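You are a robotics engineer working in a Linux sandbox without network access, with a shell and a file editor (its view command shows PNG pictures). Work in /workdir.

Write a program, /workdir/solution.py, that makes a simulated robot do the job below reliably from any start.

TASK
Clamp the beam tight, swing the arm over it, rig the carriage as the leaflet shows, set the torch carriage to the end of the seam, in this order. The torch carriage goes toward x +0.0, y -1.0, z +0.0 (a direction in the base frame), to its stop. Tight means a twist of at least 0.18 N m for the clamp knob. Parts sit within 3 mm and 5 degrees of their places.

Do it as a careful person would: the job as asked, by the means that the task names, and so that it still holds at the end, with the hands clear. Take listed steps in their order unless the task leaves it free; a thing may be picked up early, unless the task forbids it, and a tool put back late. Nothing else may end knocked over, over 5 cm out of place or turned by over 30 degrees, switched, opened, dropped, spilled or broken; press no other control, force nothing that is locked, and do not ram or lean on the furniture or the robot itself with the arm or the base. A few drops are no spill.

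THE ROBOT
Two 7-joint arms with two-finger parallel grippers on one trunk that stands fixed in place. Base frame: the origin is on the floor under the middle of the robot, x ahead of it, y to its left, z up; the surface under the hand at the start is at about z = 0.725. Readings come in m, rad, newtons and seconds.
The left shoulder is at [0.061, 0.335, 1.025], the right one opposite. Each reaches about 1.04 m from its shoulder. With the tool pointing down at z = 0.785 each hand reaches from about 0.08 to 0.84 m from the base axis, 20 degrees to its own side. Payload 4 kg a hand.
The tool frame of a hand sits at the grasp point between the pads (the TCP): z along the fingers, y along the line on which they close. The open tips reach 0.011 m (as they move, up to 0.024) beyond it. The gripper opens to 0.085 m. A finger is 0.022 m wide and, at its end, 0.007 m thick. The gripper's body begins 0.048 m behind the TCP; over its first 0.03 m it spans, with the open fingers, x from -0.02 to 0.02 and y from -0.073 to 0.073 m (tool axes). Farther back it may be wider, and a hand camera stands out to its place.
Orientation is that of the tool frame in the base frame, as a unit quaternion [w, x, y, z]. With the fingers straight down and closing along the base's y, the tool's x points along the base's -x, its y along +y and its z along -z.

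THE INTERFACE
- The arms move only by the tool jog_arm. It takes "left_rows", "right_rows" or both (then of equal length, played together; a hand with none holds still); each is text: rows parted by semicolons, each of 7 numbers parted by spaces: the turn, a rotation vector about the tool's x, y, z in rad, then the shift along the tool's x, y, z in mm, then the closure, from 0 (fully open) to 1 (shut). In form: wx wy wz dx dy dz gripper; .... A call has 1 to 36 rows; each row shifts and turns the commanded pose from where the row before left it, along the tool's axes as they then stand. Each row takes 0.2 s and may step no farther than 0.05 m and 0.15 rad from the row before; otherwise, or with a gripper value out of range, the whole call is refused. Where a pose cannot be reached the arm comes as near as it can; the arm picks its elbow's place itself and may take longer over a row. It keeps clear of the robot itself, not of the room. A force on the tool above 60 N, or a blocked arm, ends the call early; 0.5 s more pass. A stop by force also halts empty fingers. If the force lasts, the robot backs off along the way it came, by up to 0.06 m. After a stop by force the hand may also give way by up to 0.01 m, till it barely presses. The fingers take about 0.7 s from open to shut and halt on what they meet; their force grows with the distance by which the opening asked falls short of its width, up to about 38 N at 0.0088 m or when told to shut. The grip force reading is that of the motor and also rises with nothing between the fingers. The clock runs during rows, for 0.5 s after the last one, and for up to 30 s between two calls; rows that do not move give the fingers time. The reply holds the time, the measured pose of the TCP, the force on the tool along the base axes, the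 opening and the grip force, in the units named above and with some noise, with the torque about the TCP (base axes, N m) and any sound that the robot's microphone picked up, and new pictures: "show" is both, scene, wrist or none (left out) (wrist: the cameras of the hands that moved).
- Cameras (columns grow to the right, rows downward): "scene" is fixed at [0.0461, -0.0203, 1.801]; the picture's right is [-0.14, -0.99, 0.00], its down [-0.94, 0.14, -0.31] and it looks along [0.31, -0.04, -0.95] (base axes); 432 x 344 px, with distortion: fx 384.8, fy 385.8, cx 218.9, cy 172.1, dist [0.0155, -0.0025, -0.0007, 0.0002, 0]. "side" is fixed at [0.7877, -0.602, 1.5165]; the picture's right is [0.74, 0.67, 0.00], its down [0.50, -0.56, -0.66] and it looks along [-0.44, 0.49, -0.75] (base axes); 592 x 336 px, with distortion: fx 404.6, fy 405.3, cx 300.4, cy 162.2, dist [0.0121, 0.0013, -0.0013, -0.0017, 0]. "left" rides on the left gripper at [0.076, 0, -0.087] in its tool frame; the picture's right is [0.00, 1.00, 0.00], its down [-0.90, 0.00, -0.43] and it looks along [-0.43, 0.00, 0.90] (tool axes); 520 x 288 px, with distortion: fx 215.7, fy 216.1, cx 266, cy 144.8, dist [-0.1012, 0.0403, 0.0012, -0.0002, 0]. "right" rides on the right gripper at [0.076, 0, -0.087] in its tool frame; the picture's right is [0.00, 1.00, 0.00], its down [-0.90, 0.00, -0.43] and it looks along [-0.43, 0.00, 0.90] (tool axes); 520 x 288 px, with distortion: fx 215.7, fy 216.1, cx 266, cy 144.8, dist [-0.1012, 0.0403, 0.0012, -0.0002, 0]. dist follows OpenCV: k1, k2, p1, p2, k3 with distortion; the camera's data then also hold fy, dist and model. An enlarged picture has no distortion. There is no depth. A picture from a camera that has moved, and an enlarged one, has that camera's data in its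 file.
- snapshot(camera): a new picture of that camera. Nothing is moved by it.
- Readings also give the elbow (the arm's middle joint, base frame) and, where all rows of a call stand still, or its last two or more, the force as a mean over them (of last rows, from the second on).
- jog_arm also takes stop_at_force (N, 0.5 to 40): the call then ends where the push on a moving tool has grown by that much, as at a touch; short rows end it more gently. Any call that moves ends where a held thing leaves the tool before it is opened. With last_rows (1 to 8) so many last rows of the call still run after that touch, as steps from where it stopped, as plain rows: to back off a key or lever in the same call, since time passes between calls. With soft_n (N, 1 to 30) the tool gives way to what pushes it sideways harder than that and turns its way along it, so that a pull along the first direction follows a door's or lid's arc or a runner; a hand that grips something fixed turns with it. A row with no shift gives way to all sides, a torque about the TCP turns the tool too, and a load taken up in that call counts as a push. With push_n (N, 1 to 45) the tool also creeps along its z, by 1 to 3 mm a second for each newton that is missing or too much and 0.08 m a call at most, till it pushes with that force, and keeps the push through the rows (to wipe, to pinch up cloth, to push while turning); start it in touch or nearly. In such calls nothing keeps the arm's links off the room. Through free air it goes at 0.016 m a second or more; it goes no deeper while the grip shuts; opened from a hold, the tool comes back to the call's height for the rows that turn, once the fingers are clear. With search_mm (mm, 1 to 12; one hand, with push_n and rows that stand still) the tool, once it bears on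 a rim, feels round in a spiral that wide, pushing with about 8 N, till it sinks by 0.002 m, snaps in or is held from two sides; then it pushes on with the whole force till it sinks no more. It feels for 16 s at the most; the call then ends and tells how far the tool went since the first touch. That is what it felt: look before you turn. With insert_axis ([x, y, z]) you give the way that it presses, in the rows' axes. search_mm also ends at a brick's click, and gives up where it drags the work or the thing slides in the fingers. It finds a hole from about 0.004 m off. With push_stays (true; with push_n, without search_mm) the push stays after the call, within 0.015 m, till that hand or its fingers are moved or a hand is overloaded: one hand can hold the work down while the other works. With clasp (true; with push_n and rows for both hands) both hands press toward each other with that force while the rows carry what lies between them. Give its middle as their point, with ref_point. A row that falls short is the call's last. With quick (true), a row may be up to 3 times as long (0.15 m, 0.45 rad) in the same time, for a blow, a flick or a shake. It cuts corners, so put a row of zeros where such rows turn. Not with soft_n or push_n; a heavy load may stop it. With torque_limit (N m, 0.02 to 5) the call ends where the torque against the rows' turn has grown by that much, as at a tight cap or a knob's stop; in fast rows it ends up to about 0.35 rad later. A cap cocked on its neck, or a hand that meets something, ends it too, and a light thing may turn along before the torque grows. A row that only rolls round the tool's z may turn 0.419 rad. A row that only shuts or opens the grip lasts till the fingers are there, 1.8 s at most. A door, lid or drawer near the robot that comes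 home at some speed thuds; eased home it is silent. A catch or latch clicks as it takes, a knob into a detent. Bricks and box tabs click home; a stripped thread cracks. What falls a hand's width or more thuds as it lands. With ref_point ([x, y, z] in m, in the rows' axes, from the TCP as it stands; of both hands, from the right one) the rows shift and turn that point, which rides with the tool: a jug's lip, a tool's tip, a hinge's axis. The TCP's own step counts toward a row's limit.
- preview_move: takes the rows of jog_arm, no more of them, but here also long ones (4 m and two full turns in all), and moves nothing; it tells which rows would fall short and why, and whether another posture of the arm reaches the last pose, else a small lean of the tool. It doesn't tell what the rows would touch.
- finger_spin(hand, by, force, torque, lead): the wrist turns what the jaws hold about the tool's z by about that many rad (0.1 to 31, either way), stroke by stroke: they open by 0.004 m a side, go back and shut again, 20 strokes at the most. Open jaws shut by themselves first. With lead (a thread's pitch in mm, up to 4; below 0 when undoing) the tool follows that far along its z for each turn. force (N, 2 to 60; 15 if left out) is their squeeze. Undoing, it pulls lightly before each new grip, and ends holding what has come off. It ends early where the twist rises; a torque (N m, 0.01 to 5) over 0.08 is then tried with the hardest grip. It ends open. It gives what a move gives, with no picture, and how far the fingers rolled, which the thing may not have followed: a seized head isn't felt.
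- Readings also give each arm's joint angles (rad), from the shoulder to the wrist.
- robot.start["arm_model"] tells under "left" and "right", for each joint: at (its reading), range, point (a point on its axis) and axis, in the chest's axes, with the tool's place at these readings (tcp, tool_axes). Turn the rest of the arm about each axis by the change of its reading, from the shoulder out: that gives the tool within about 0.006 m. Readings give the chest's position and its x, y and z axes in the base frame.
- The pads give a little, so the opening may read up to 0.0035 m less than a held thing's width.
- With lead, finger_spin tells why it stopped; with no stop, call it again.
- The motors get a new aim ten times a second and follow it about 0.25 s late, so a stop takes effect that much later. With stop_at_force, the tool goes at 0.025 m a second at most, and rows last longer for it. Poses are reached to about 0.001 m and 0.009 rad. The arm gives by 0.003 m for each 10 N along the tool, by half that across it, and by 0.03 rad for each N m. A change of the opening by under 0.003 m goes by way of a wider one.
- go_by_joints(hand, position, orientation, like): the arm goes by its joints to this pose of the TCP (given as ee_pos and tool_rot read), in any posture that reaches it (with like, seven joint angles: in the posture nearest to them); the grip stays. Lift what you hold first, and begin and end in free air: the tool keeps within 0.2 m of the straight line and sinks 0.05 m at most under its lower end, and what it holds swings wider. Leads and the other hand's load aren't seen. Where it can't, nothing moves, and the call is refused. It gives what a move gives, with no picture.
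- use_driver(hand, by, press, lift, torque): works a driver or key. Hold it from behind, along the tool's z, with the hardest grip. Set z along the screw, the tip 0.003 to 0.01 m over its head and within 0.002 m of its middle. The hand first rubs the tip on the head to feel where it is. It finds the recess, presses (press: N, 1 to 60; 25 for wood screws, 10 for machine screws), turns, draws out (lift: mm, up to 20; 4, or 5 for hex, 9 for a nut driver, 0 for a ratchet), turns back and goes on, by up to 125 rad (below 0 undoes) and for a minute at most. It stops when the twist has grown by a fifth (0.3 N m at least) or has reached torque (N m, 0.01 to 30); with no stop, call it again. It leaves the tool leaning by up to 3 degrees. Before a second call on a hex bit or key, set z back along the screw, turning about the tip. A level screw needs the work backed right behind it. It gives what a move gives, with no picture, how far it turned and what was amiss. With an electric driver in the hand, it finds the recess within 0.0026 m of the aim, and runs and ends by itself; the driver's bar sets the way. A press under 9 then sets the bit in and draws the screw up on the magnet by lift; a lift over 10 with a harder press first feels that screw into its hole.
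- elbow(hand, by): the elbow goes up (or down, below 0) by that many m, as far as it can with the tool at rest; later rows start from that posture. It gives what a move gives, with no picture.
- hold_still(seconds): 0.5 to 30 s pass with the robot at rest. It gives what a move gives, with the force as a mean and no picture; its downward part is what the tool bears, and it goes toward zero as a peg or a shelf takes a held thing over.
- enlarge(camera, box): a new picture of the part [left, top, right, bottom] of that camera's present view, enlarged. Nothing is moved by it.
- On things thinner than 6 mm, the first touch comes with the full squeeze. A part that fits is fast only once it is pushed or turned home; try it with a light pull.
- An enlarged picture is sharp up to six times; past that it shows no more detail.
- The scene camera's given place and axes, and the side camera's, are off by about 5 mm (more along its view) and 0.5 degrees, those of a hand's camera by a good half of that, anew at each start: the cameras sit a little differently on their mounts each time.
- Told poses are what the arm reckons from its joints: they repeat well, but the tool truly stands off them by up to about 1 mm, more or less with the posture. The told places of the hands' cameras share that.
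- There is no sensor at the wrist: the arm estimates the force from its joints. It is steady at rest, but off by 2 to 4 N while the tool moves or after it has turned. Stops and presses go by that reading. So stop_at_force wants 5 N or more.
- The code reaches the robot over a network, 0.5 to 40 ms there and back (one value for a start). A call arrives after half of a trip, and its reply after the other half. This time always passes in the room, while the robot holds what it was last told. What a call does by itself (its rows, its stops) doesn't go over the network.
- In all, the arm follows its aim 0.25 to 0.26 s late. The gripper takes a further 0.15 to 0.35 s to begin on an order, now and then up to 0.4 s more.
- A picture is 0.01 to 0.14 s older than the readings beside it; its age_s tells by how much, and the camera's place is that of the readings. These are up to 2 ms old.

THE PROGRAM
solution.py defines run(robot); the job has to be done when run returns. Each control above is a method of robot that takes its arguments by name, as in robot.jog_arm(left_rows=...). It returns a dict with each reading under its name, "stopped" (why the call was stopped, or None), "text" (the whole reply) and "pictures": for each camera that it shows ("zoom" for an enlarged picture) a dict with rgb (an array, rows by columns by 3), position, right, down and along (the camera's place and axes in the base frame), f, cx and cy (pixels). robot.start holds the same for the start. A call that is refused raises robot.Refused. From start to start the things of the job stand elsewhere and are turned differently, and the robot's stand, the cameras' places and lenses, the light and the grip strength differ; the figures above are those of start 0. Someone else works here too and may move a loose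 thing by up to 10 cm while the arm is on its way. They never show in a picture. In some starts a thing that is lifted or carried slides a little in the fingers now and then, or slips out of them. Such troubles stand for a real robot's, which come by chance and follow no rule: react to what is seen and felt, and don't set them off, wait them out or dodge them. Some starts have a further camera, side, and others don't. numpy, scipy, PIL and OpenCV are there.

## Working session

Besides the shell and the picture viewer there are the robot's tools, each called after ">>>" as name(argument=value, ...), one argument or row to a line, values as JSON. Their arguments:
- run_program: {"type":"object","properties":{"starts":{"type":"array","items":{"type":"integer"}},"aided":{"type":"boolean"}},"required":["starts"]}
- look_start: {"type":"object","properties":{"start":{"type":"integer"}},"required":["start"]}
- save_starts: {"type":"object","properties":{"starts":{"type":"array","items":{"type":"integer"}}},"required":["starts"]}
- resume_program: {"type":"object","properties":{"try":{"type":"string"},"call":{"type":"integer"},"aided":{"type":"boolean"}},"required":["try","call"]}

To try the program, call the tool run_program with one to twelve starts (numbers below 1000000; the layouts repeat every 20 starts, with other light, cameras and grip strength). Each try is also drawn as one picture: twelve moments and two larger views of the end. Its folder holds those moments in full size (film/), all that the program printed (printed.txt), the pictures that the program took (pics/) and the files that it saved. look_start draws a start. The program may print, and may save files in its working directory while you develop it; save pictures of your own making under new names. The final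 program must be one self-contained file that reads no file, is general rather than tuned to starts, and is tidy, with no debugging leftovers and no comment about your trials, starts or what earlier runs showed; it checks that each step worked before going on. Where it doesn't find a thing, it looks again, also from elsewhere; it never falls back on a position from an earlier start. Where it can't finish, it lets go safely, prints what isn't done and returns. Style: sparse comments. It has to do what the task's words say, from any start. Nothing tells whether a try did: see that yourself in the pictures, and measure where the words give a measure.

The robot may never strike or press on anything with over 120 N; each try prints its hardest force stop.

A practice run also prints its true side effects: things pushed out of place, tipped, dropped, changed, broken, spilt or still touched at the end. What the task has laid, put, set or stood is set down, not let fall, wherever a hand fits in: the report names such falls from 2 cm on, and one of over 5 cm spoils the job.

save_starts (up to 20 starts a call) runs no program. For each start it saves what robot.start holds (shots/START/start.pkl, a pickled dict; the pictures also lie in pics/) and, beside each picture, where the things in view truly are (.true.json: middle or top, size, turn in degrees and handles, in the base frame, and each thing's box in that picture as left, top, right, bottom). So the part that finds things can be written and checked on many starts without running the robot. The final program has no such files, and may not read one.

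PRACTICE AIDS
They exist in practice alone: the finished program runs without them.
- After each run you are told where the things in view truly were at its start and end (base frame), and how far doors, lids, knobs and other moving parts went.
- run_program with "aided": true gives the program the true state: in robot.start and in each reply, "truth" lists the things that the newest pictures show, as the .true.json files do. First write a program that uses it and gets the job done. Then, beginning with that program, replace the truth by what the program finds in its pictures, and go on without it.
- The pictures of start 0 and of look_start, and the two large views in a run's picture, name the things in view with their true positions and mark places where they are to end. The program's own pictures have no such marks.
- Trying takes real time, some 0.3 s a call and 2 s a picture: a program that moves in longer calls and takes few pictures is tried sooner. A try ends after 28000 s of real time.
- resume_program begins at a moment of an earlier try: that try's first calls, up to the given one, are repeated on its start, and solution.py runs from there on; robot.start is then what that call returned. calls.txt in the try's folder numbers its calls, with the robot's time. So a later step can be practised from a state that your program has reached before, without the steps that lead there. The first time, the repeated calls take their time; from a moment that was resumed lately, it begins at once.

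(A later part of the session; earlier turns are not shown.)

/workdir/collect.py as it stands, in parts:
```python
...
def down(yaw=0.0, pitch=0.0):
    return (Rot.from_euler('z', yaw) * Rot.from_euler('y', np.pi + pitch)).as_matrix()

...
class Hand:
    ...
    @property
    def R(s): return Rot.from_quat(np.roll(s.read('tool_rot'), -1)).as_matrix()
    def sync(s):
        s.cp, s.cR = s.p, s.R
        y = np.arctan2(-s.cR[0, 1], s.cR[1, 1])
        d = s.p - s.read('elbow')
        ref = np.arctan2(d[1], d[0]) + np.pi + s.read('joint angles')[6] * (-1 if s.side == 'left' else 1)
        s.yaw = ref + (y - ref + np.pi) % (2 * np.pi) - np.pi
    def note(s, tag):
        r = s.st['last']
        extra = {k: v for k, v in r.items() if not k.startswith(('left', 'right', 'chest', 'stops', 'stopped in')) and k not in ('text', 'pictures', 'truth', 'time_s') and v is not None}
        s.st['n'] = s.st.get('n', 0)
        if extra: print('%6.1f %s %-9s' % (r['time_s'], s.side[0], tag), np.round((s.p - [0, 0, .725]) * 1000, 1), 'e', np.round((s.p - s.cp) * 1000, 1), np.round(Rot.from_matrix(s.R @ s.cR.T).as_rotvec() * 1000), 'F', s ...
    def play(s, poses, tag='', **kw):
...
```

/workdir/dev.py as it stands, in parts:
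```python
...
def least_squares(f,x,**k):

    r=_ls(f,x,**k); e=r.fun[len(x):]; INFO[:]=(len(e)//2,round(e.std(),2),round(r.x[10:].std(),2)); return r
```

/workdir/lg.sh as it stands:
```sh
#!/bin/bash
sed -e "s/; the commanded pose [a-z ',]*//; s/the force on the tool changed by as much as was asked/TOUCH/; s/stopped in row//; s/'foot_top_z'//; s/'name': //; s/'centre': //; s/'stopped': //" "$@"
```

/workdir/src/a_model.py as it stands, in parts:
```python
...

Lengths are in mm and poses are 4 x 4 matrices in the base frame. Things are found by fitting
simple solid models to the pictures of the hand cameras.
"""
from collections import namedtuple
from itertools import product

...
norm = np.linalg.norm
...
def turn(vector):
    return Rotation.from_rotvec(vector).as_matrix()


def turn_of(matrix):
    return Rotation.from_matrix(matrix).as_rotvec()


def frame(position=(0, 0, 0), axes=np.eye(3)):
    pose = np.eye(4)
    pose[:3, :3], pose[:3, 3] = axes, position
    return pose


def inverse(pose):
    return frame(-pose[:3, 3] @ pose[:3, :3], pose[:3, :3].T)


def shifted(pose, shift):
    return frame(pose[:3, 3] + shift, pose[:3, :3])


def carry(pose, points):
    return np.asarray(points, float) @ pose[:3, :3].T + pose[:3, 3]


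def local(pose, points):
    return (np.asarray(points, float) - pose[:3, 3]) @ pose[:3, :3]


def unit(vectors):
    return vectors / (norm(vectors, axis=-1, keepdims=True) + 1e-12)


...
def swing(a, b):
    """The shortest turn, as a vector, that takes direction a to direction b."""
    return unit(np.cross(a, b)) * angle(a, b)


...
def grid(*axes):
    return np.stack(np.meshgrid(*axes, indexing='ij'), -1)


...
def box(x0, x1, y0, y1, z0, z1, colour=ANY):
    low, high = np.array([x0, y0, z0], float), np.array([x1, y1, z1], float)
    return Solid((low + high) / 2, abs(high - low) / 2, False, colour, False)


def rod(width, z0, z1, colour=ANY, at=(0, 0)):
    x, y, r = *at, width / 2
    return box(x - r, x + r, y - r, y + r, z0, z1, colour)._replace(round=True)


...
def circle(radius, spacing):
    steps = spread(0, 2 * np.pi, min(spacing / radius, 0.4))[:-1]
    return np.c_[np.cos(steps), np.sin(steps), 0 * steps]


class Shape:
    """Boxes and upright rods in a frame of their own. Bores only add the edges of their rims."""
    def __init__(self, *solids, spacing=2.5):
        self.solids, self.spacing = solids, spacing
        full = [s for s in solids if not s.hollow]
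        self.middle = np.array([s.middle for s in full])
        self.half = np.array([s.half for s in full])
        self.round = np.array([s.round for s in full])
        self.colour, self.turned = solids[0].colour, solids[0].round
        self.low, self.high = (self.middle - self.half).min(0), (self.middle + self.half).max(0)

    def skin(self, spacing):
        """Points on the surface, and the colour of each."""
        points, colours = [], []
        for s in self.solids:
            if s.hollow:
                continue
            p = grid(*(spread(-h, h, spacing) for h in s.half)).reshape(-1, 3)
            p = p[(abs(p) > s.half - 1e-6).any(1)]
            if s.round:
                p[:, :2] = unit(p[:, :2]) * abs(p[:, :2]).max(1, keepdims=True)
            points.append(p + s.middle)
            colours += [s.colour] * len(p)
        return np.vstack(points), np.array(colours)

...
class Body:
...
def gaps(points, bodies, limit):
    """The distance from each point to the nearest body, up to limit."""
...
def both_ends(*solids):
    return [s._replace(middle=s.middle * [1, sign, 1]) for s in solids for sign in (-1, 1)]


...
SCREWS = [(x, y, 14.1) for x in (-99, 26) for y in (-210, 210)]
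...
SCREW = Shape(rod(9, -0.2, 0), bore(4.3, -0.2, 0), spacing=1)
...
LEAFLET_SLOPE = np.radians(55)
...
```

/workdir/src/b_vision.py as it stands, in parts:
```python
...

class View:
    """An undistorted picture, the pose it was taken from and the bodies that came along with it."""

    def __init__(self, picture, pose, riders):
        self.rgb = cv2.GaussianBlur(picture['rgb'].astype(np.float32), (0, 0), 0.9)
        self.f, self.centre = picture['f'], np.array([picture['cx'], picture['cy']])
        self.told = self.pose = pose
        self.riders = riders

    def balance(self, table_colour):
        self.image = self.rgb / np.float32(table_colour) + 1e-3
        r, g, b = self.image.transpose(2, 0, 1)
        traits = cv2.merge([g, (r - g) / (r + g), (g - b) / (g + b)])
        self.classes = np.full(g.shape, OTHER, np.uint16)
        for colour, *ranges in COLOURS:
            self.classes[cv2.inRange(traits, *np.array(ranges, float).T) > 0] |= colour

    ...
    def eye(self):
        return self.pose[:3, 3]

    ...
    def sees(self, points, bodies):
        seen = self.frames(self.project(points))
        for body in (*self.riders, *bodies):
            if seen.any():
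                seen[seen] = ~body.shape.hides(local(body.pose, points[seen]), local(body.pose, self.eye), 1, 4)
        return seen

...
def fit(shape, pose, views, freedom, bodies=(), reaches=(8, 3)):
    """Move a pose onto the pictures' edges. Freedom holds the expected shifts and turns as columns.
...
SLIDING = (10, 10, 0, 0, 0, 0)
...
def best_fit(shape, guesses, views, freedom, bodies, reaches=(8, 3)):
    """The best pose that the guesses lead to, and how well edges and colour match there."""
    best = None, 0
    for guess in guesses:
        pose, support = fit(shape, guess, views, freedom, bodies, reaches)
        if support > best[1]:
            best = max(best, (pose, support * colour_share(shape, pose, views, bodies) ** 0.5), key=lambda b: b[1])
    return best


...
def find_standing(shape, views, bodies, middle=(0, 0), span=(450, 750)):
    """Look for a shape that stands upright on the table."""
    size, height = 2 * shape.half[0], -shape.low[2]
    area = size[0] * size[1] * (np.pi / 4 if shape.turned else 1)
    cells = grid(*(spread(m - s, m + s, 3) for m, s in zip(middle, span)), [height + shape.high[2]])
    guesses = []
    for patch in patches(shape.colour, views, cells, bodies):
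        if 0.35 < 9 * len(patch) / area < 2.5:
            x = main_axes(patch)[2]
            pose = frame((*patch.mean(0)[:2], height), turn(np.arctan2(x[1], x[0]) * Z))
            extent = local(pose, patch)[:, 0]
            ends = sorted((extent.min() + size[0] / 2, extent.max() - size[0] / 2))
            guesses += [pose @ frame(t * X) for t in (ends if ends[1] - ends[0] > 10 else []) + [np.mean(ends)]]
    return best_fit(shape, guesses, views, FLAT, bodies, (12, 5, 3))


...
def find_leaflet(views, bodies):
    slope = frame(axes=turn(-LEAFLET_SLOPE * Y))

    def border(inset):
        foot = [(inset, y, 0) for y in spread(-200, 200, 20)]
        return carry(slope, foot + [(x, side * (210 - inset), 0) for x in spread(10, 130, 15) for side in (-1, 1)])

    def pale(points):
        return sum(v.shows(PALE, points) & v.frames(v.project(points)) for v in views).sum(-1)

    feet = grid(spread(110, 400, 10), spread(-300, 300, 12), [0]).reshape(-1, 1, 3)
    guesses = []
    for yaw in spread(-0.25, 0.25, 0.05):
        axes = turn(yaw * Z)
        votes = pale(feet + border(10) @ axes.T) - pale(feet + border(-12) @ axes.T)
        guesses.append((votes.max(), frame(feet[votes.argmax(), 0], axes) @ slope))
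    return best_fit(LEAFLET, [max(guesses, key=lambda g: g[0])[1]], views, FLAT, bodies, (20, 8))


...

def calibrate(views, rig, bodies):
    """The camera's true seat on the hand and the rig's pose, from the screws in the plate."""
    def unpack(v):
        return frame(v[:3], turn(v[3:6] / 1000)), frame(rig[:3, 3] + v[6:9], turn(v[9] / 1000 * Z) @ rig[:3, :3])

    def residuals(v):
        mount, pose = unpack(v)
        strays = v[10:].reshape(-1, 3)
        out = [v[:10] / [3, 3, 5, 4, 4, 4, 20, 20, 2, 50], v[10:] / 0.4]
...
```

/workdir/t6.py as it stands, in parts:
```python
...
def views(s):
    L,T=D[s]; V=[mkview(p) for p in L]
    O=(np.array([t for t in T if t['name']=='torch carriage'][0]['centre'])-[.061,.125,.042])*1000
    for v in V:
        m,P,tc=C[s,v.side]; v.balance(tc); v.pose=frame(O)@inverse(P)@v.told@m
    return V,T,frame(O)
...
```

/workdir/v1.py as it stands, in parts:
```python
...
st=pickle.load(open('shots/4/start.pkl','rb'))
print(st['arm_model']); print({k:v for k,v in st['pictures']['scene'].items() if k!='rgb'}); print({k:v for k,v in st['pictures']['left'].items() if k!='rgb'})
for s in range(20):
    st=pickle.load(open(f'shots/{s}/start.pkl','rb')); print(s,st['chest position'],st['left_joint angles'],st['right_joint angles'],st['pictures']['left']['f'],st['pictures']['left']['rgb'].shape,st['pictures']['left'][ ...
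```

View /workdir/pics/m.png

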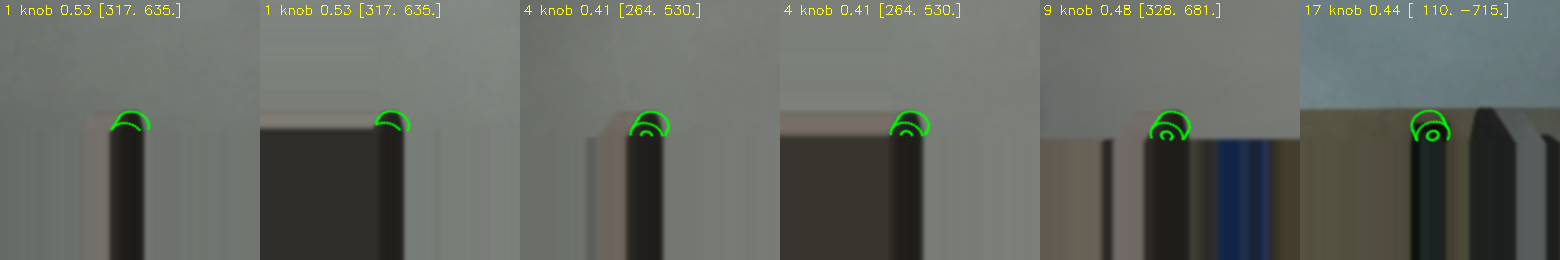

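```bash
cd /workdir && cat runs/009_start26/printed.txt runs/010_start26/printed.txt runs/012_start26/printed.txt | ./lg.sh | grep -E " (set|down|press|swing|slide|spin|grip|pull|push) " | sed -e 's/  */ /g; s/j7 [-0-9.]*//' | cut -c1-190 | awk '!/grip/ || n++<6' | head -64
```

```text
 13.2 r down [340.6 -16.3 26.9] e [-0.4 -0.3 -0.2] [ 3. 0. -3.] F [ 0.6 1.2 -2.3] w 0.0492 0.0  
 15.0 r grip [340.9 -16.2 27.2] e [-0.1 -0.2 0.1] [ 3. 0. -3.] F [ 2.4 1.3 -2.4] w 0.0248 29.8  
 23.4 r set [451.6 0.2 49.3] e [0.6 0.2 6.2] [ 4. -1. 3.] F [ 0.9 -1.7 -2.6] w 0.0248 30.1  {" 9 (right hand): TOUCH"}
 24.5 r grip [451.6 0.2 49.4] e [0. 0. 0.1] [0. 0. 0.] F [ 0.3 -1.5 0.5] w 0.0404 0.0  
 38.7 r down [ 357.8 -291.5 25.7] e [-0.2 -0.5 -0.6] [-2. 4. -0.] F [ 0.6 0.2 -0.2] w 0.0456 0.0  
 40.5 r grip [ 357.7 -291.5 26. ] e [-0.3 -0.5 -0.3] [-2. 4. -0.] F [0.7 0.1 0.5] w 0.022 30.2  
 53.6 r set [ 420. -160.1 74.9] e [ 0. -0.1 6.6] [-4. 2. -6.] F [-0.5 -0.4 2. ] w 0.022 29.6  {" 12 (right hand): TOUCH"}
 54.9 r grip [ 419.9 -160.1 74.8] e [-0.1 0. -0.1] [0. 0. 0.] F [-0.9 -0.5 2.3] w 0.0384 0.1  
 67.5 r down [ 414.3 -365.7 26.7] e [ 0.3 0.3 -0.2] [-3. -1. 4.] F [-0.5 -1.6 0.5] w 0.0524 0.0  
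 69.4 r grip [ 414.3 -365.6 26.7] e [ 0.3 0.4 -0.2] [-3. -1. 4.] F [-0.2 -2. -0.9] w 0.0272 29.6  
 83.7 r set [ 420.2 -159.7 93.1] e [0.2 0.3 9.2] [ 0. -2. 8.] F [-0.1 -1.6 1.5] w 0.0268 29.7  {" 9 (right hand): TOUCH"}
 133.5 r spin [ 421. -159.7 91.3] e [ 0.8 0. -1.8] [ 3. 0. 3098.] F [-4.2 0.3 -1.1] w 0.0413 0.1  {'fingers rolled': 12.601, 'strokes': 5}
 192.7 r spin [ 421.3 -160. 89.3] e [ 0.3 -0.3 -2. ] [ 10. -2. -38.] F [-3.4 -1.3 -2.4] w 0.0413 0.0  {'fingers rolled': 12.601, 'strokes': 5}
 252.0 r spin [ 420.4 -159.4 88.2] e [-0.9 0.6 -1.1] [-12. -9. -30.] F [-3.2 1. -1.7] w 0.0413 0.1  {'fingers rolled': 12.601, 'strokes': 5}
 274.1 r spin [ 420.5 -159.5 88.6] e [ 0.1 -0.1 0.4] [ -19. 3. 2833.] F [-1. -0.3 -0.5] w 0.0413 0.0  {'the twist at the wrist rose to the torque asked for', 'fingers rolled': 0.035, 'stroke
 275.4 r grip [ 420.5 -159.5 88.6] e [0. 0. 0.] [0. 0. 0.] F [-1.1 -0.3 -0.7] w 0.0444 0.1  
 294.4 l down [424.4 291.1 26.1] e [-0.6 0.1 -0.2] [-6. 4. -0.] F [ 0.5 0.4 -0.2] w 0.0464 0.0  
 305.0 l set [420.4 160. 72.7] e [0.4 0. 4.4] [-2. 4. 2.] F [0.5 0.9 0.4] w 0.022 29.5  {" 12 (left hand): TOUCH"}
 317.1 l down [404.8 354.7 26.7] e [-0.2 -0.3 -0.2] [-1. -1. 0.] F [ 0.3 0.6 -0.8] w 0.0524 0.0  
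 330.2 l set [419.4 160.5 93. ] e [-0.6 0.5 9.1] [ 2. -0. 0.] F [-0.4 0.3 -0.6] w 0.0272 29.7  {" 7 (left hand): TOUCH"}
 394.9 l spin [419.8 160.9 90.7] e [ 0.4 0.4 -2.3] [ 4. 5. 2085.] F [ 1.1 -8.9 0.6] w 0.0413 0.1  {'fingers rolled': 16.755, 'strokes': 6}
 467.1 l spin [419.7 160.2 88.1] e [-0.1 -0.7 -2.6] [ 15. -11. 4.] F [ 2.6 -9. 0.1] w 0.0413 0.0  {'fingers rolled': 15.708, 'strokes': 6}
 507.1 l spin [419.8 160.3 87.6] e [ 0.1 0.1 -0.5] [ -11. -12. 1623.] F [ 1.4 -3.8 0.7] w 0.0413 0.1  {'the twist at the wrist rose to the torque asked for', 'fingers rolled': 5.603, 'stroke
 527.0 l swing [492.1 103.8 155.3] e [ 0.7 1.2 -0.3] [-2. -2. -3.] F [ 0.6 -0.8 -0.5] w 0.0192 0.1  
 530.1 l swing [491.4 112.4 155.2] e [ 0.1 -3.7 -0.4] [-6. -4. -2.] F [-1. -1.3 0.1] w 0.0196 0.9  {" 11 (left hand): TOUCH", 'heard': 'click'}
 543.4 l down [465.1 426.2 26.6] e [-0.9 0.2 1. ] [10. 7. 0.] F [-0.1 0.1 1. ] w 0.0643 0.1  
 558.4 l set [560.6 170.3 78.7] e [-0.4 0.3 6.1] [ 7. 7. -0.] F [-1.5 0.4 0.3] w 0.0392 29.8  {" 19 (left hand): TOUCH"}
 572.5 l down [661.5 348.3 20.9] e [-0.5 -0.7 -0.4] [ 1. -1. 0.] F [-0.3 -0.4 0.1] w 0.0824 0.1  
 587.6 l set [561.2 170.1 83.8] e [0.2 0.1 5.5] [ 0. -3. -0.] F [ 1. 0. -2.5] w 0.0564 29.9  {" 16 (left hand): TOUCH"}
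 599.8 l down [589.7 293.6 26.7] e [-0.3 -0.4 -0.5] [ 0. -0. 0.] F [-0.3 -0.7 0.3] w 0.0476 0.1  
 617.9 l down [565.9 191.3 116.5] e [-0.1 0.3 1.3] [0. 3. 0.] F [ 0.1 -0.1 -0.1] w 0.0484 0.0  
 627.1 l set [561.6 170. 117.9] e [ 0.6 -0. 7.7] [ 0. 3. -0.] F [-1.4 -1.1 2.1] w 0.0236 29.3  {" 7 (left hand): TOUCH"}
 628.3 l press [561.7 170.1 117.9] e [0.1 0.1 2. ] [0. 3. 0.] F [-2. -1. 4.5] w 0.0236 29.8  
 629.4 l press [561.6 170.1 117.8] e [0. 0.1 3.9] [-3. -6. 0.] F [-1. -0.1 8. ] w 0.0236 29.6  
 630.5 l press [561.6 170.1 117.6] e [0. 0.1 5.7] [-3. -6. 0.] F [-1.8 0.4 10.7] w 0.0236 29.7  
 631.6 l press [561.1 170.2 116.6] e [-0.5 0.1 1. ] [-1. -4. -0.] F [-2.8 1.3 12.3] w 0.0236 29.9  {'heard': 'snap'}
 654.3 r down [ 503.5 -343.6 139. ] e [-0.5 0.4 -0.2] [1. 4. 8.] F [-1.1 -0.7 -0.1] w 0.0484 0.0  
 682.6 r set [561.4 67.4 103.4] e [ 0.4 0.4 10.2] [-0. -0. 6.] F [-0.3 -0.1 -1. ] w 0.024 30.2  {" 8 (right hand): TOUCH"}
 683.7 r press [561.4 67.4 103.4] e [0. 0. 2.] [-0. -0. -0.] F [-1. -0.9 2.3] w 0.024 29.8  
 684.9 r press [561.4 67.4 103.4] e [0. 0. 4.] [-0. 3. -0.] F [-1.4 -1.7 5.8] w 0.024 30.0  
 686.0 r press [561.5 67.5 103.2] e [0.1 0.1 5.8] [-0. 3. -0.] F [-2.6 -2.7 8.3] w 0.024 29.6  
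 687.1 r press [561.4 67.4 102.2] e [-0.1 -0.1 1. ] [-0. 3. -0.] F [-4.2 -3.1 9.9] w 0.024 29.9  
 702.2 r down [ 495.5 -278.4 127.5] e [0.5 0.6 0.5] [ 2. -4. 0.] F [-0.9 2.3 3.9] w 0.0516 0.0  
 735.6 r set [451.3 110.9 179.7] e [0.3 0.9 7.7] [ 6. -3. -3.] F [-1. -1.6 -2.3] w 0.0268 29.9  {" 33 (right hand): TOUCH", 'heard': 'snap'}
 736.8 r press [451.3 110.5 179.7] e [ 0. -0.4 2. ] [ 1. -1. 6.] F [-1.2 1.7 1.7] w 0.0268 29.3  
 737.9 r press [451.3 110.4 179.7] e [ 0. -0.5 4. ] [ 1. -1. 6.] F [-2. 0.8 5.4] w 0.0268 30.3  
 739.0 r press [451.3 110.4 179.7] e [ 0. -0.5 6. ] [ 1. -1. 6.] F [-2.4 0.6 8. ] w 0.0268 30.3  
 740.1 r press [451.3 110.4 179.7] e [0. 0. 2.] [-3. -0. 0.] F [-3.9 -0.6 10.7] w 0.0268 29.8  
 754.3 r slide [561.1 -32.8 100.3] e [0.1 0.2 0.1] [-0. -0. 3.] F [-0.8 5. 0. ] w 0.024 22.7  
 757.2 r slide [ 561.3 -143.3 100.5] e [ 0.3 -0.3 0.3] [-0. -0. 3.] F [0.1 2.5 0.6] w 0.024 22.3  
 760.1 r slide [ 561.3 -155.7 100.9] e [0.3 7.3 0.7] [ 4. -1. 11.] F [-1.5 1.6 1.4] w 0.024 22.5  {" 10 (right hand): TOUCH"}
 687.5 r press [560.5 66.8 98.9] e [ 0.2 0.5 -1.3] [-4. 1. 3.] F [-1.6 0.2 7.7] w 0.024 29.8  {'heard': 'snap'}
 689.6 r push [560.6 67.4 97.5] e [ 0.3 1.1 -2.7] [ 1. -1. 3.] F [-6.3 -2.7 28.1] w 0.024 29.3  
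```

```bash
cd /workdir && python3 - <<'E'
s=open('src/a_model.py').read()
s=s.replace('''Lengths are in mm and poses are 4 x 4 matrices in the base frame. Things are found by fitting
simple solid models to the pictures of the hand cameras.''','''Lengths are in mm. Poses are 4 x 4 matrices in the rig's frame, which lies on the table under the
middle of the rig's plate. Things are found by fitting simple solids to the hand cameras' pictures.''')
s=s.replace("from itertools import product","from functools import lru_cache\nfrom itertools import product")
s=s.replace("    def skin(self, spacing):","    @lru_cache(None)\n    def skin(self, spacing):")
s=s.replace('''    return frame(pose[:3, 3] + shift, pose[:3, :3])
''','''    return frame(pose[:3, 3] + shift, pose[:3, :3])


def raised(pose, height):
    return shifted(pose, height * Z)


def turned(vector):
    return frame(axes=turn(vector))
''')
s=s.replace("self.colour, self.turned =","self.colour, self.is_round =")
open('src/a_model.py','w').write(s)

s=open('src/b_vision.py').read()
s=s.replace("shape.turned","shape.is_round").replace("frame(axes=turn(-LEAFLET_SLOPE * Y))","turned(-LEAFLET_SLOPE * Y)")
s=s.replace('''        if support > best[1]:
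''','''        if support > best[1] and (gaps(carry(pose, 0.7 * shape.skin(4)[0]), bodies, 1) < -1).mean() < 0.3:
''')
s=s.replace('''    def __init__(self, picture, pose, riders):''','''    def __init__(self, picture, riders):''')
s=s.replace('''        self.told = self.pose = pose
''','''        self.told = self.pose = camera_pose(picture)
''')
s=s.replace('''class View:
    """An undistorted picture, the pose it was taken from and the bodies that came along with it."""
''','''def camera_pose(picture):
    axes = np.c_[picture['right'], picture['down'], picture['along']]
    return frame(1000 * np.array(picture['position']), turn(turn_of(axes)))


class View:
    """An undistorted picture and its pose. Riders are bodies whose poses are in the camera's frame."""
''')
s=s.replace('''        for body in (*self.riders, *bodies):
''','''        for body in (*(Body(r.shape, self.pose @ r.pose) for r in self.riders), *bodies):
''')
a=s.index("def calibrate")
s=s[:a]+'''def calibrate(views, base, bodies):
    """From the screws in the plate: the camera's true seat, and the pose of the robot's base."""
    def unpack(v):
        return frame(v[:3], turn(v[3:6] / 1000)), frame(v[6:9], turn(v[9] / 1000 * Z)) @ base

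    def residuals(v):
        mount, pose = unpack(v)
        strays = v[10:].reshape(-1, 3)
        out = [v[:10] / [3, 3, 5, 4, 4, 4, 20, 20, 2, 50], v[10:] / 0.4]
        for k, screw, ray in sightings:
            p = local(shifted(pose @ views[k].told @ mount, strays[k]), screw)
            out.append((p[:2] / p[2] - ray) * views[k].f / 0.25)
        return np.concatenate(out)

    values = np.zeros(10 + 3 * len(views))
    for starts in (grid((-6, 0, 6), (-6, 0, 6), [0]).reshape(-1, 3), np.zeros((1, 3))):
        mount, pose = unpack(values)
        sightings = []
        for (k, view), screw in product(enumerate(views), SCREWS):
            view.pose = pose @ view.told @ mount
            if view.sees(screw + 6 * circle(6, 6), bodies).all():
                tries = [fit(SCREW, frame(screw + s), [view], SLIDING, reaches=(5, 2)) for s in starts]
                found, support = max(tries, key=lambda t: t[1])
                if support > 0.6:
                    p = local(view.pose, found[:3, 3])
                    sightings.append((k, screw, p[:2] / p[2]))
        if len({k for k, _, _ in sightings}) < 4 or len({screw for _, screw, _ in sightings}) < 3:
            return None
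        values = least_squares(residuals, values, loss='soft_l1').x
    return unpack(values)
'''
open('src/b_vision.py','w').write(s)
E
cat > src/c_arm.py <<'E'


# ---------------------------------------------------------------- arms

TABLE_HEIGHT, OPEN = 725, 85.2
UPPER_ARM, FOREARM, WRIST = 420.8, 314.3, 309.5
NEAREST, FARTHEST = 275, 720

PALM = Shape(box(-20, 20, -73, 73, -78, -48), box(-32, 32, -73, 73, -100, -78), rod(100, -340, -100),
             box(-55, -30, -17, 17, -128, -82), box(30, 100, -17, 17, -125, -80), box(0, 78, -47, 47, -190, -135))


class Trouble(Exception):
    """A step did not go as planned."""


def tip(opening):
    """How far the fingertips reach beyond the TCP."""
    return np.sqrt(57.15 ** 2 - (opening / 2 - 4.9) ** 2) - 32.5


@lru_cache(None)
def fingers(opening):
    t, y = tip(opening), opening / 2
    return Shape(*both_ends(box(-11, 11, y, y + 7, t - 38, t), box(-13.5, 13.5, y + 6, y + 15, t - 28, t - 7),
                            box(-20, 20, y + 7, y + 33, t - 50, t - 28)))


def facing(yaw, pitch=0):
    """Tool axes that point down. At yaw 0 the camera is on the side toward the robot."""
    return turn(yaw * Z) @ turn((np.pi + pitch) * Y)


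def yaw_of(poses):
    return np.arctan2(-poses[..., 0, 1] - poses[..., 1, 0], poses[..., 1, 1] - poses[..., 0, 0])


def nearest_angle(value, to):
    return to + (value - to + np.pi) % (2 * np.pi) - np.pi


def free_height(pose, points, bodies, margin):
    """How low the pose can come from above, its own height at the least, with a margin round it."""
    height = max(pose[2, 3], 360)
    points = carry(pose, points) - (pose[2, 3] + 6) * Z
    while height > pose[2, 3]:
        room = gaps(points + height * Z, bodies, margin + 45).min() - margin
        if room < 1:
            return height
        height -= room + 4
    return pose[2, 3]


class Link:
    """The robot, its newest readings and the sounds it has heard."""

    def __init__(self, robot):
        self.robot, self.last, self.sounds = robot, robot.start, []

    def act(self, control, **arguments):
        try:
            self.last = getattr(self.robot, control)(**arguments)
        except self.robot.Refused as refusal:
            raise Trouble(str(refusal)) from refusal
        if self.last.get('heard'):
            self.sounds.append(str(self.last['heard']))
        return self.last['stopped'] or ''

    def clicked(self):
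        return any('snap' in sound or 'click' in sound for sound in self.sounds)


class Arm:
    def __init__(self, link, side):
        self.link, self.side, self.sign = link, side, 1 if side == 'left' else -1
        start = link.robot.start
        self.lens = start['pictures'][side]
        self.camera = inverse(self.reading) @ camera_pose(self.lens)
        self.base, self.mount, self.offset = frame(-TABLE_HEIGHT * Z), frame(), np.zeros(3)
        first, second = np.array(start['arm_model'][side]['point'][:2])
        self.shoulder = 1000 * (np.r_[first[:2], second[2]] @ np.array(start['chest axes']) + start['chest position'])
        self.opening, self.held = OPEN, None
        self.table_colour, self.stations = None, []

    def read(self, name):
        return np.array(self.link.last[f'{self.side}_{name}'])

    @property
    def reading(self):
        return frame(1000 * self.read('ee_pos'), Rotation.from_quat(np.roll(self.read('tool_rot'), -1)).as_matrix())

    @property
    def pose(self):
        return self.base @ shifted(self.reading, self.offset)

    @property
    def width(self):
        return 1000 * float(self.read('grip_width'))

    def wrist_from_shoulder(self, poses):
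        return poses[..., :3, 3] - WRIST * poses[..., :3, 2] - carry(self.base, self.shoulder)

    def strain(self, poses):
        """How awkward tool poses are for this arm; infinite where they are out of reach."""
        x, y, z = self.wrist_from_shoulder(poses).T
        span, azimuth = np.sqrt(x * x + y * y + z * z), np.arctan2(y, x)
        fold = (span ** 2 + FOREARM ** 2 - UPPER_ARM ** 2) / (2 * span * FOREARM)
        slope = np.arcsin(z / span) - np.arccos(np.clip(fold, -1, 1))
        forearm = np.c_[np.cos(slope) * np.cos(azimuth), np.cos(slope) * np.sin(azimuth), np.sin(slope)]
        roll = nearest_angle(yaw_of(poses) - azimuth - np.pi, 0)
        lean = np.arccos(np.clip(-poses[:, 2, 2], -1, 1))
        across = -self.sign * local(self.base, poses[:, :3, 3])[:, 1]
        cost = (5 * lean + 0.5 * (roll / 2.2) ** 4 + np.maximum(across, 0) / 200
                + np.maximum(0, np.maximum(350 - span, span - 650)) / 40)
        able = ((span > NEAREST + 5) & (span < FARTHEST - 5) & ((forearm * poses[:, :3, 2]).sum(1) > -0.35)
                & (abs(roll) < 2.55) & (lean < 1.02) & (across < 320) & (-self.sign * y < 600))
        return np.where(able, cost, np.inf)

    def within_reach(self, pose, spare=0):
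        """The pose, shifted on the level till the wrist can be there."""
        wrist = self.wrist_from_shoulder(pose)
        limits = np.sqrt(np.maximum(np.square([NEAREST + spare, FARTHEST - spare]) - wrist[2] ** 2, 240 ** 2))
        level = wrist * [1, 1, 0]
        return shifted(pose, unit(level) * np.clip(norm(level), *limits) - level)

    def rows(self, poses, step, turn_step):
        rows, last = [], self.pose
        for pose in poses:
            change, last = inverse(last) @ pose, pose
            twist, shift = turn_of(change[:3, :3]), change[:3, 3]
            count = int(max(norm(shift) / step, norm(twist) / turn_step)) + 1
            rows += [[*twist / count, *shift / count @ turn(twist * k / count)] for k in range(count)]
        return [' '.join(f'{value:.5f}' for value in (*row, 1 - self.opening / OPEN)) for row in rows]

    def move(self, poses, step=None, **options):
        """Go through the poses, from the measured one. Returns whether a touch ended the move."""
        rows = self.rows(poses, step or (18 if self.held else 42), 0.1 if self.held else 0.145)
        for k in range(0, len(rows), 36):
            stop = self.link.act('jog_arm', **{f'{self.side}_rows': ';'.join(rows[k:k + 36])}, **options)
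            if 'as much as was asked' in stop:
                return True
            if stop:
                raise Trouble(stop)
        return False

    def grip(self, opening):
        self.opening = min(opening, OPEN)
        self.move([self.pose])

    def feel(self, shift, force=7, step=2.5):
        """Move by the shift, or till a touch. Returns whether something was touched."""
        return self.move([shifted(self.pose, shift)], step, stop_at_force=force)

    def route(self, goal, bodies, extra_turns):
        """Poses that lead over all bodies to the goal, rising and sinking only once."""
        start = self.pose
        forearm = carry(self.reading, -WRIST * Z) - 1000 * self.read('elbow') + 0.1 * self.wrist_from_shoulder(start)
        wrist = self.wrist_from_shoulder(goal)
        roll = np.pi - self.sign * self.read('joint angles')[6]
        yaws = (nearest_angle(yaw_of(start), np.arctan2(forearm[1], forearm[0]) + roll),
                nearest_angle(yaw_of(goal), np.arctan2(wrist[1], wrist[0]) + np.pi) + 2 * np.pi * extra_turns)
        a, b = (np.r_[pose[:3, 3], swing(-Z, pose[:3, 2]), yaw] for pose, yaw in zip((start, goal), yaws))
        points = [PALM.skin(14)[0], fingers(round(self.width if self.held else self.opening)).skin(6)[0]]
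        if self.held:
            points.append(carry(self.held.pose, self.held.shape.skin(6)[0]))
            a[2] = b[2] = min(a[2], b[2])
        count = int(max(norm((b - a)[:3]) / 35, norm((b - a)[3:]) / 0.14)) + 2
        between = [frame(v[:3], turn(v[3:6]) @ facing(v[6])) for v in np.linspace(a, b, count)[1:-1]]
        poses = [start, *map(self.within_reach, between), goal]
        heights = [free_height(pose, np.vstack(points), bodies, 10 if self.held else 22) for pose in poses]
        heights = np.minimum(np.maximum.accumulate(heights), np.maximum.accumulate(heights[::-1])[::-1])
        return [raised(pose, h - pose[2, 3]) for pose, h in zip(poses, ndimage.maximum_filter1d(heights, 3))] + [goal]

    def can_follow(self, route):
        picks = np.unique(np.linspace(0, len(route) - 1, 36).astype(int))
        rows = self.rows([route[k] for k in picks], 1e3, 3)
        return 'every row is in reach' in self.link.robot.preview_move(**{f'{self.side}_rows': ';'.join(rows)})

    def travel(self, goal, bodies):
        for _ in range(3):
            route = next(filter(self.can_follow, (self.route(goal, bodies, k) for k in (0, -1, 1))), None)
            if route is None:
                self.change_posture(goal)
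                continue
            self.move(route[:-1])
            self.move([route[-2]] + 3 * [goal], 18)
            miss = inverse(goal) @ self.pose
            if norm(miss[:3, 3]) < 5 and norm(turn_of(miss[:3, :3])) < 0.04:
                return
        raise Trouble(f'the {self.side} arm does not get where it should')

    def change_posture(self, goal):
        here, there = (self.within_reach(raised(p, max(0, 340 - p[2, 3])), 30) for p in (self.pose, goal))
        self.move([here])
        there = inverse(self.base) @ there
        self.link.act('go_by_joints', hand=self.side, position=(there[:3, 3] / 1000).tolist(),
                      orientation=np.roll(Rotation.from_matrix(there[:3, :3]).as_quat(), 1).tolist())

    def vantage(self, point, axes, distance, slant=0.25):
        """A tool pose whose camera has the point ahead of the fingers."""
        return self.within_reach(frame(point - axes @ (self.camera[:3, 3] + distance * unit(Z - slant * X)), axes), 12)

    def look(self, point=None, size=0):
        """A view of all that the fingers leave free, or a close one of a point, if it is in sight."""
        lens = self.lens
        f, centre, full = lens['f'], np.array([lens['cx'], lens['cy']]), np.array(lens['rgb'].shape[1::-1])
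        corners = [centre[0] - 0.77 * f, 0, centre[0] + 0.77 * f, 0.85 * f]
        if point is not None:
            p = local(self.pose @ self.camera @ self.mount, point)
            ray = p[:2] / max(p[2], 1)
            pixel = centre + f * ray * (1 + lens['dist'][0] * (ray @ ray) + lens['dist'][1] * (ray @ ray) ** 2)
            if ((pixel > 0) & (pixel < full)).all():
                half = np.clip(f * size / 2 / p[2], 24, 100)
                corners = [*np.maximum(pixel - half, 0), *np.minimum(pixel + half, full)]
        picture = self.link.robot.enlarge(camera=self.side, box=[int(c) for c in corners])['pictures']['zoom']
        view = View(picture, [Body(fingers(round(self.width)), inverse(self.camera @ self.mount))])
        self.stations.append((self.reading, view.told))
        return self.adjust(view)

    def adjust(self, view):
        view.pose = self.base @ view.told @ self.mount
        if self.table_colour is not None:
            view.balance(self.table_colour)
        return view

    def relate_readings(self):
        """Find the camera's told place on the hand, and the offset between its readings and the TCP's."""
        matrix = np.vstack([np.c_[hand[:3, :3], np.eye(3)] for hand, _ in self.stations])
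        apart = np.concatenate([(eye - hand)[:3, 3] for hand, eye in self.stations])
        place, self.offset = np.linalg.lstsq(matrix, apart, rcond=None)[0].reshape(2, 3)
        axes = Rotation.from_matrix([hand[:3, :3].T @ eye[:3, :3] for hand, eye in self.stations]).mean()
        self.camera = frame(place, axes.as_matrix())
E
grep -rh "reach\|fall short" runs/00[3-6]*/printed.txt | head -8 | cut -c1-600
```

```text
{'stopped': None, 'text': 'left hand would fall short: row 1 (row 1: joint 6, 7 at its end (1 is at the shoulder); short by 0.371 m and 0.0 rad; no clear posture reaches the last pose from here)', 'left hand would fall short': 'row 1 (row 1: joint 6, 7 at its end (1 is at the shoulder); short by 0.371 m and 0.0 rad; no clear posture reaches the last pose from here)', 'truth': [{'name': 'short tacked beam', 'centre': [0.341, -0.016, 0.737], 'size': [0.36, 0.025, 0.025], 'yaw': -89.0, 'tilt': 0, 'foot_top_z': [0.725, 0.75]}, {'name': 'clamp strap', 'centre': [0.425, 0.291, 0.731], 'size': [0.022
{'stopped': None, 'text': 'every row is in reach', 'every row is in reach': '', 'truth': [{'name': 'short tacked beam', 'centre': [0.341, -0.016, 0.737], 'size': [0.36, 0.025, 0.025], 'yaw': -89.0, 'tilt': 0, 'foot_top_z': [0.725, 0.75]}, {'name': 'clamp strap', 'centre': [0.425, 0.291, 0.731], 'size': [0.022, 0.072, 0.012], 'yaw': 82.0, 'tilt': 0, 'foot_top_z': [0.725, 0.737]}, {'name': 'clamp strap', 'centre': [0.358, -0.291, 0.731], 'size': [0.022, 0.072, 0.012], 'yaw': 26.0, 'tilt': 0, 'foot_top_z': [0.725, 0.737]}, {'name': 'brake disc', 'centre': [0.466, 0.426, 0.73], 'size': [0.04, 0.04
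```

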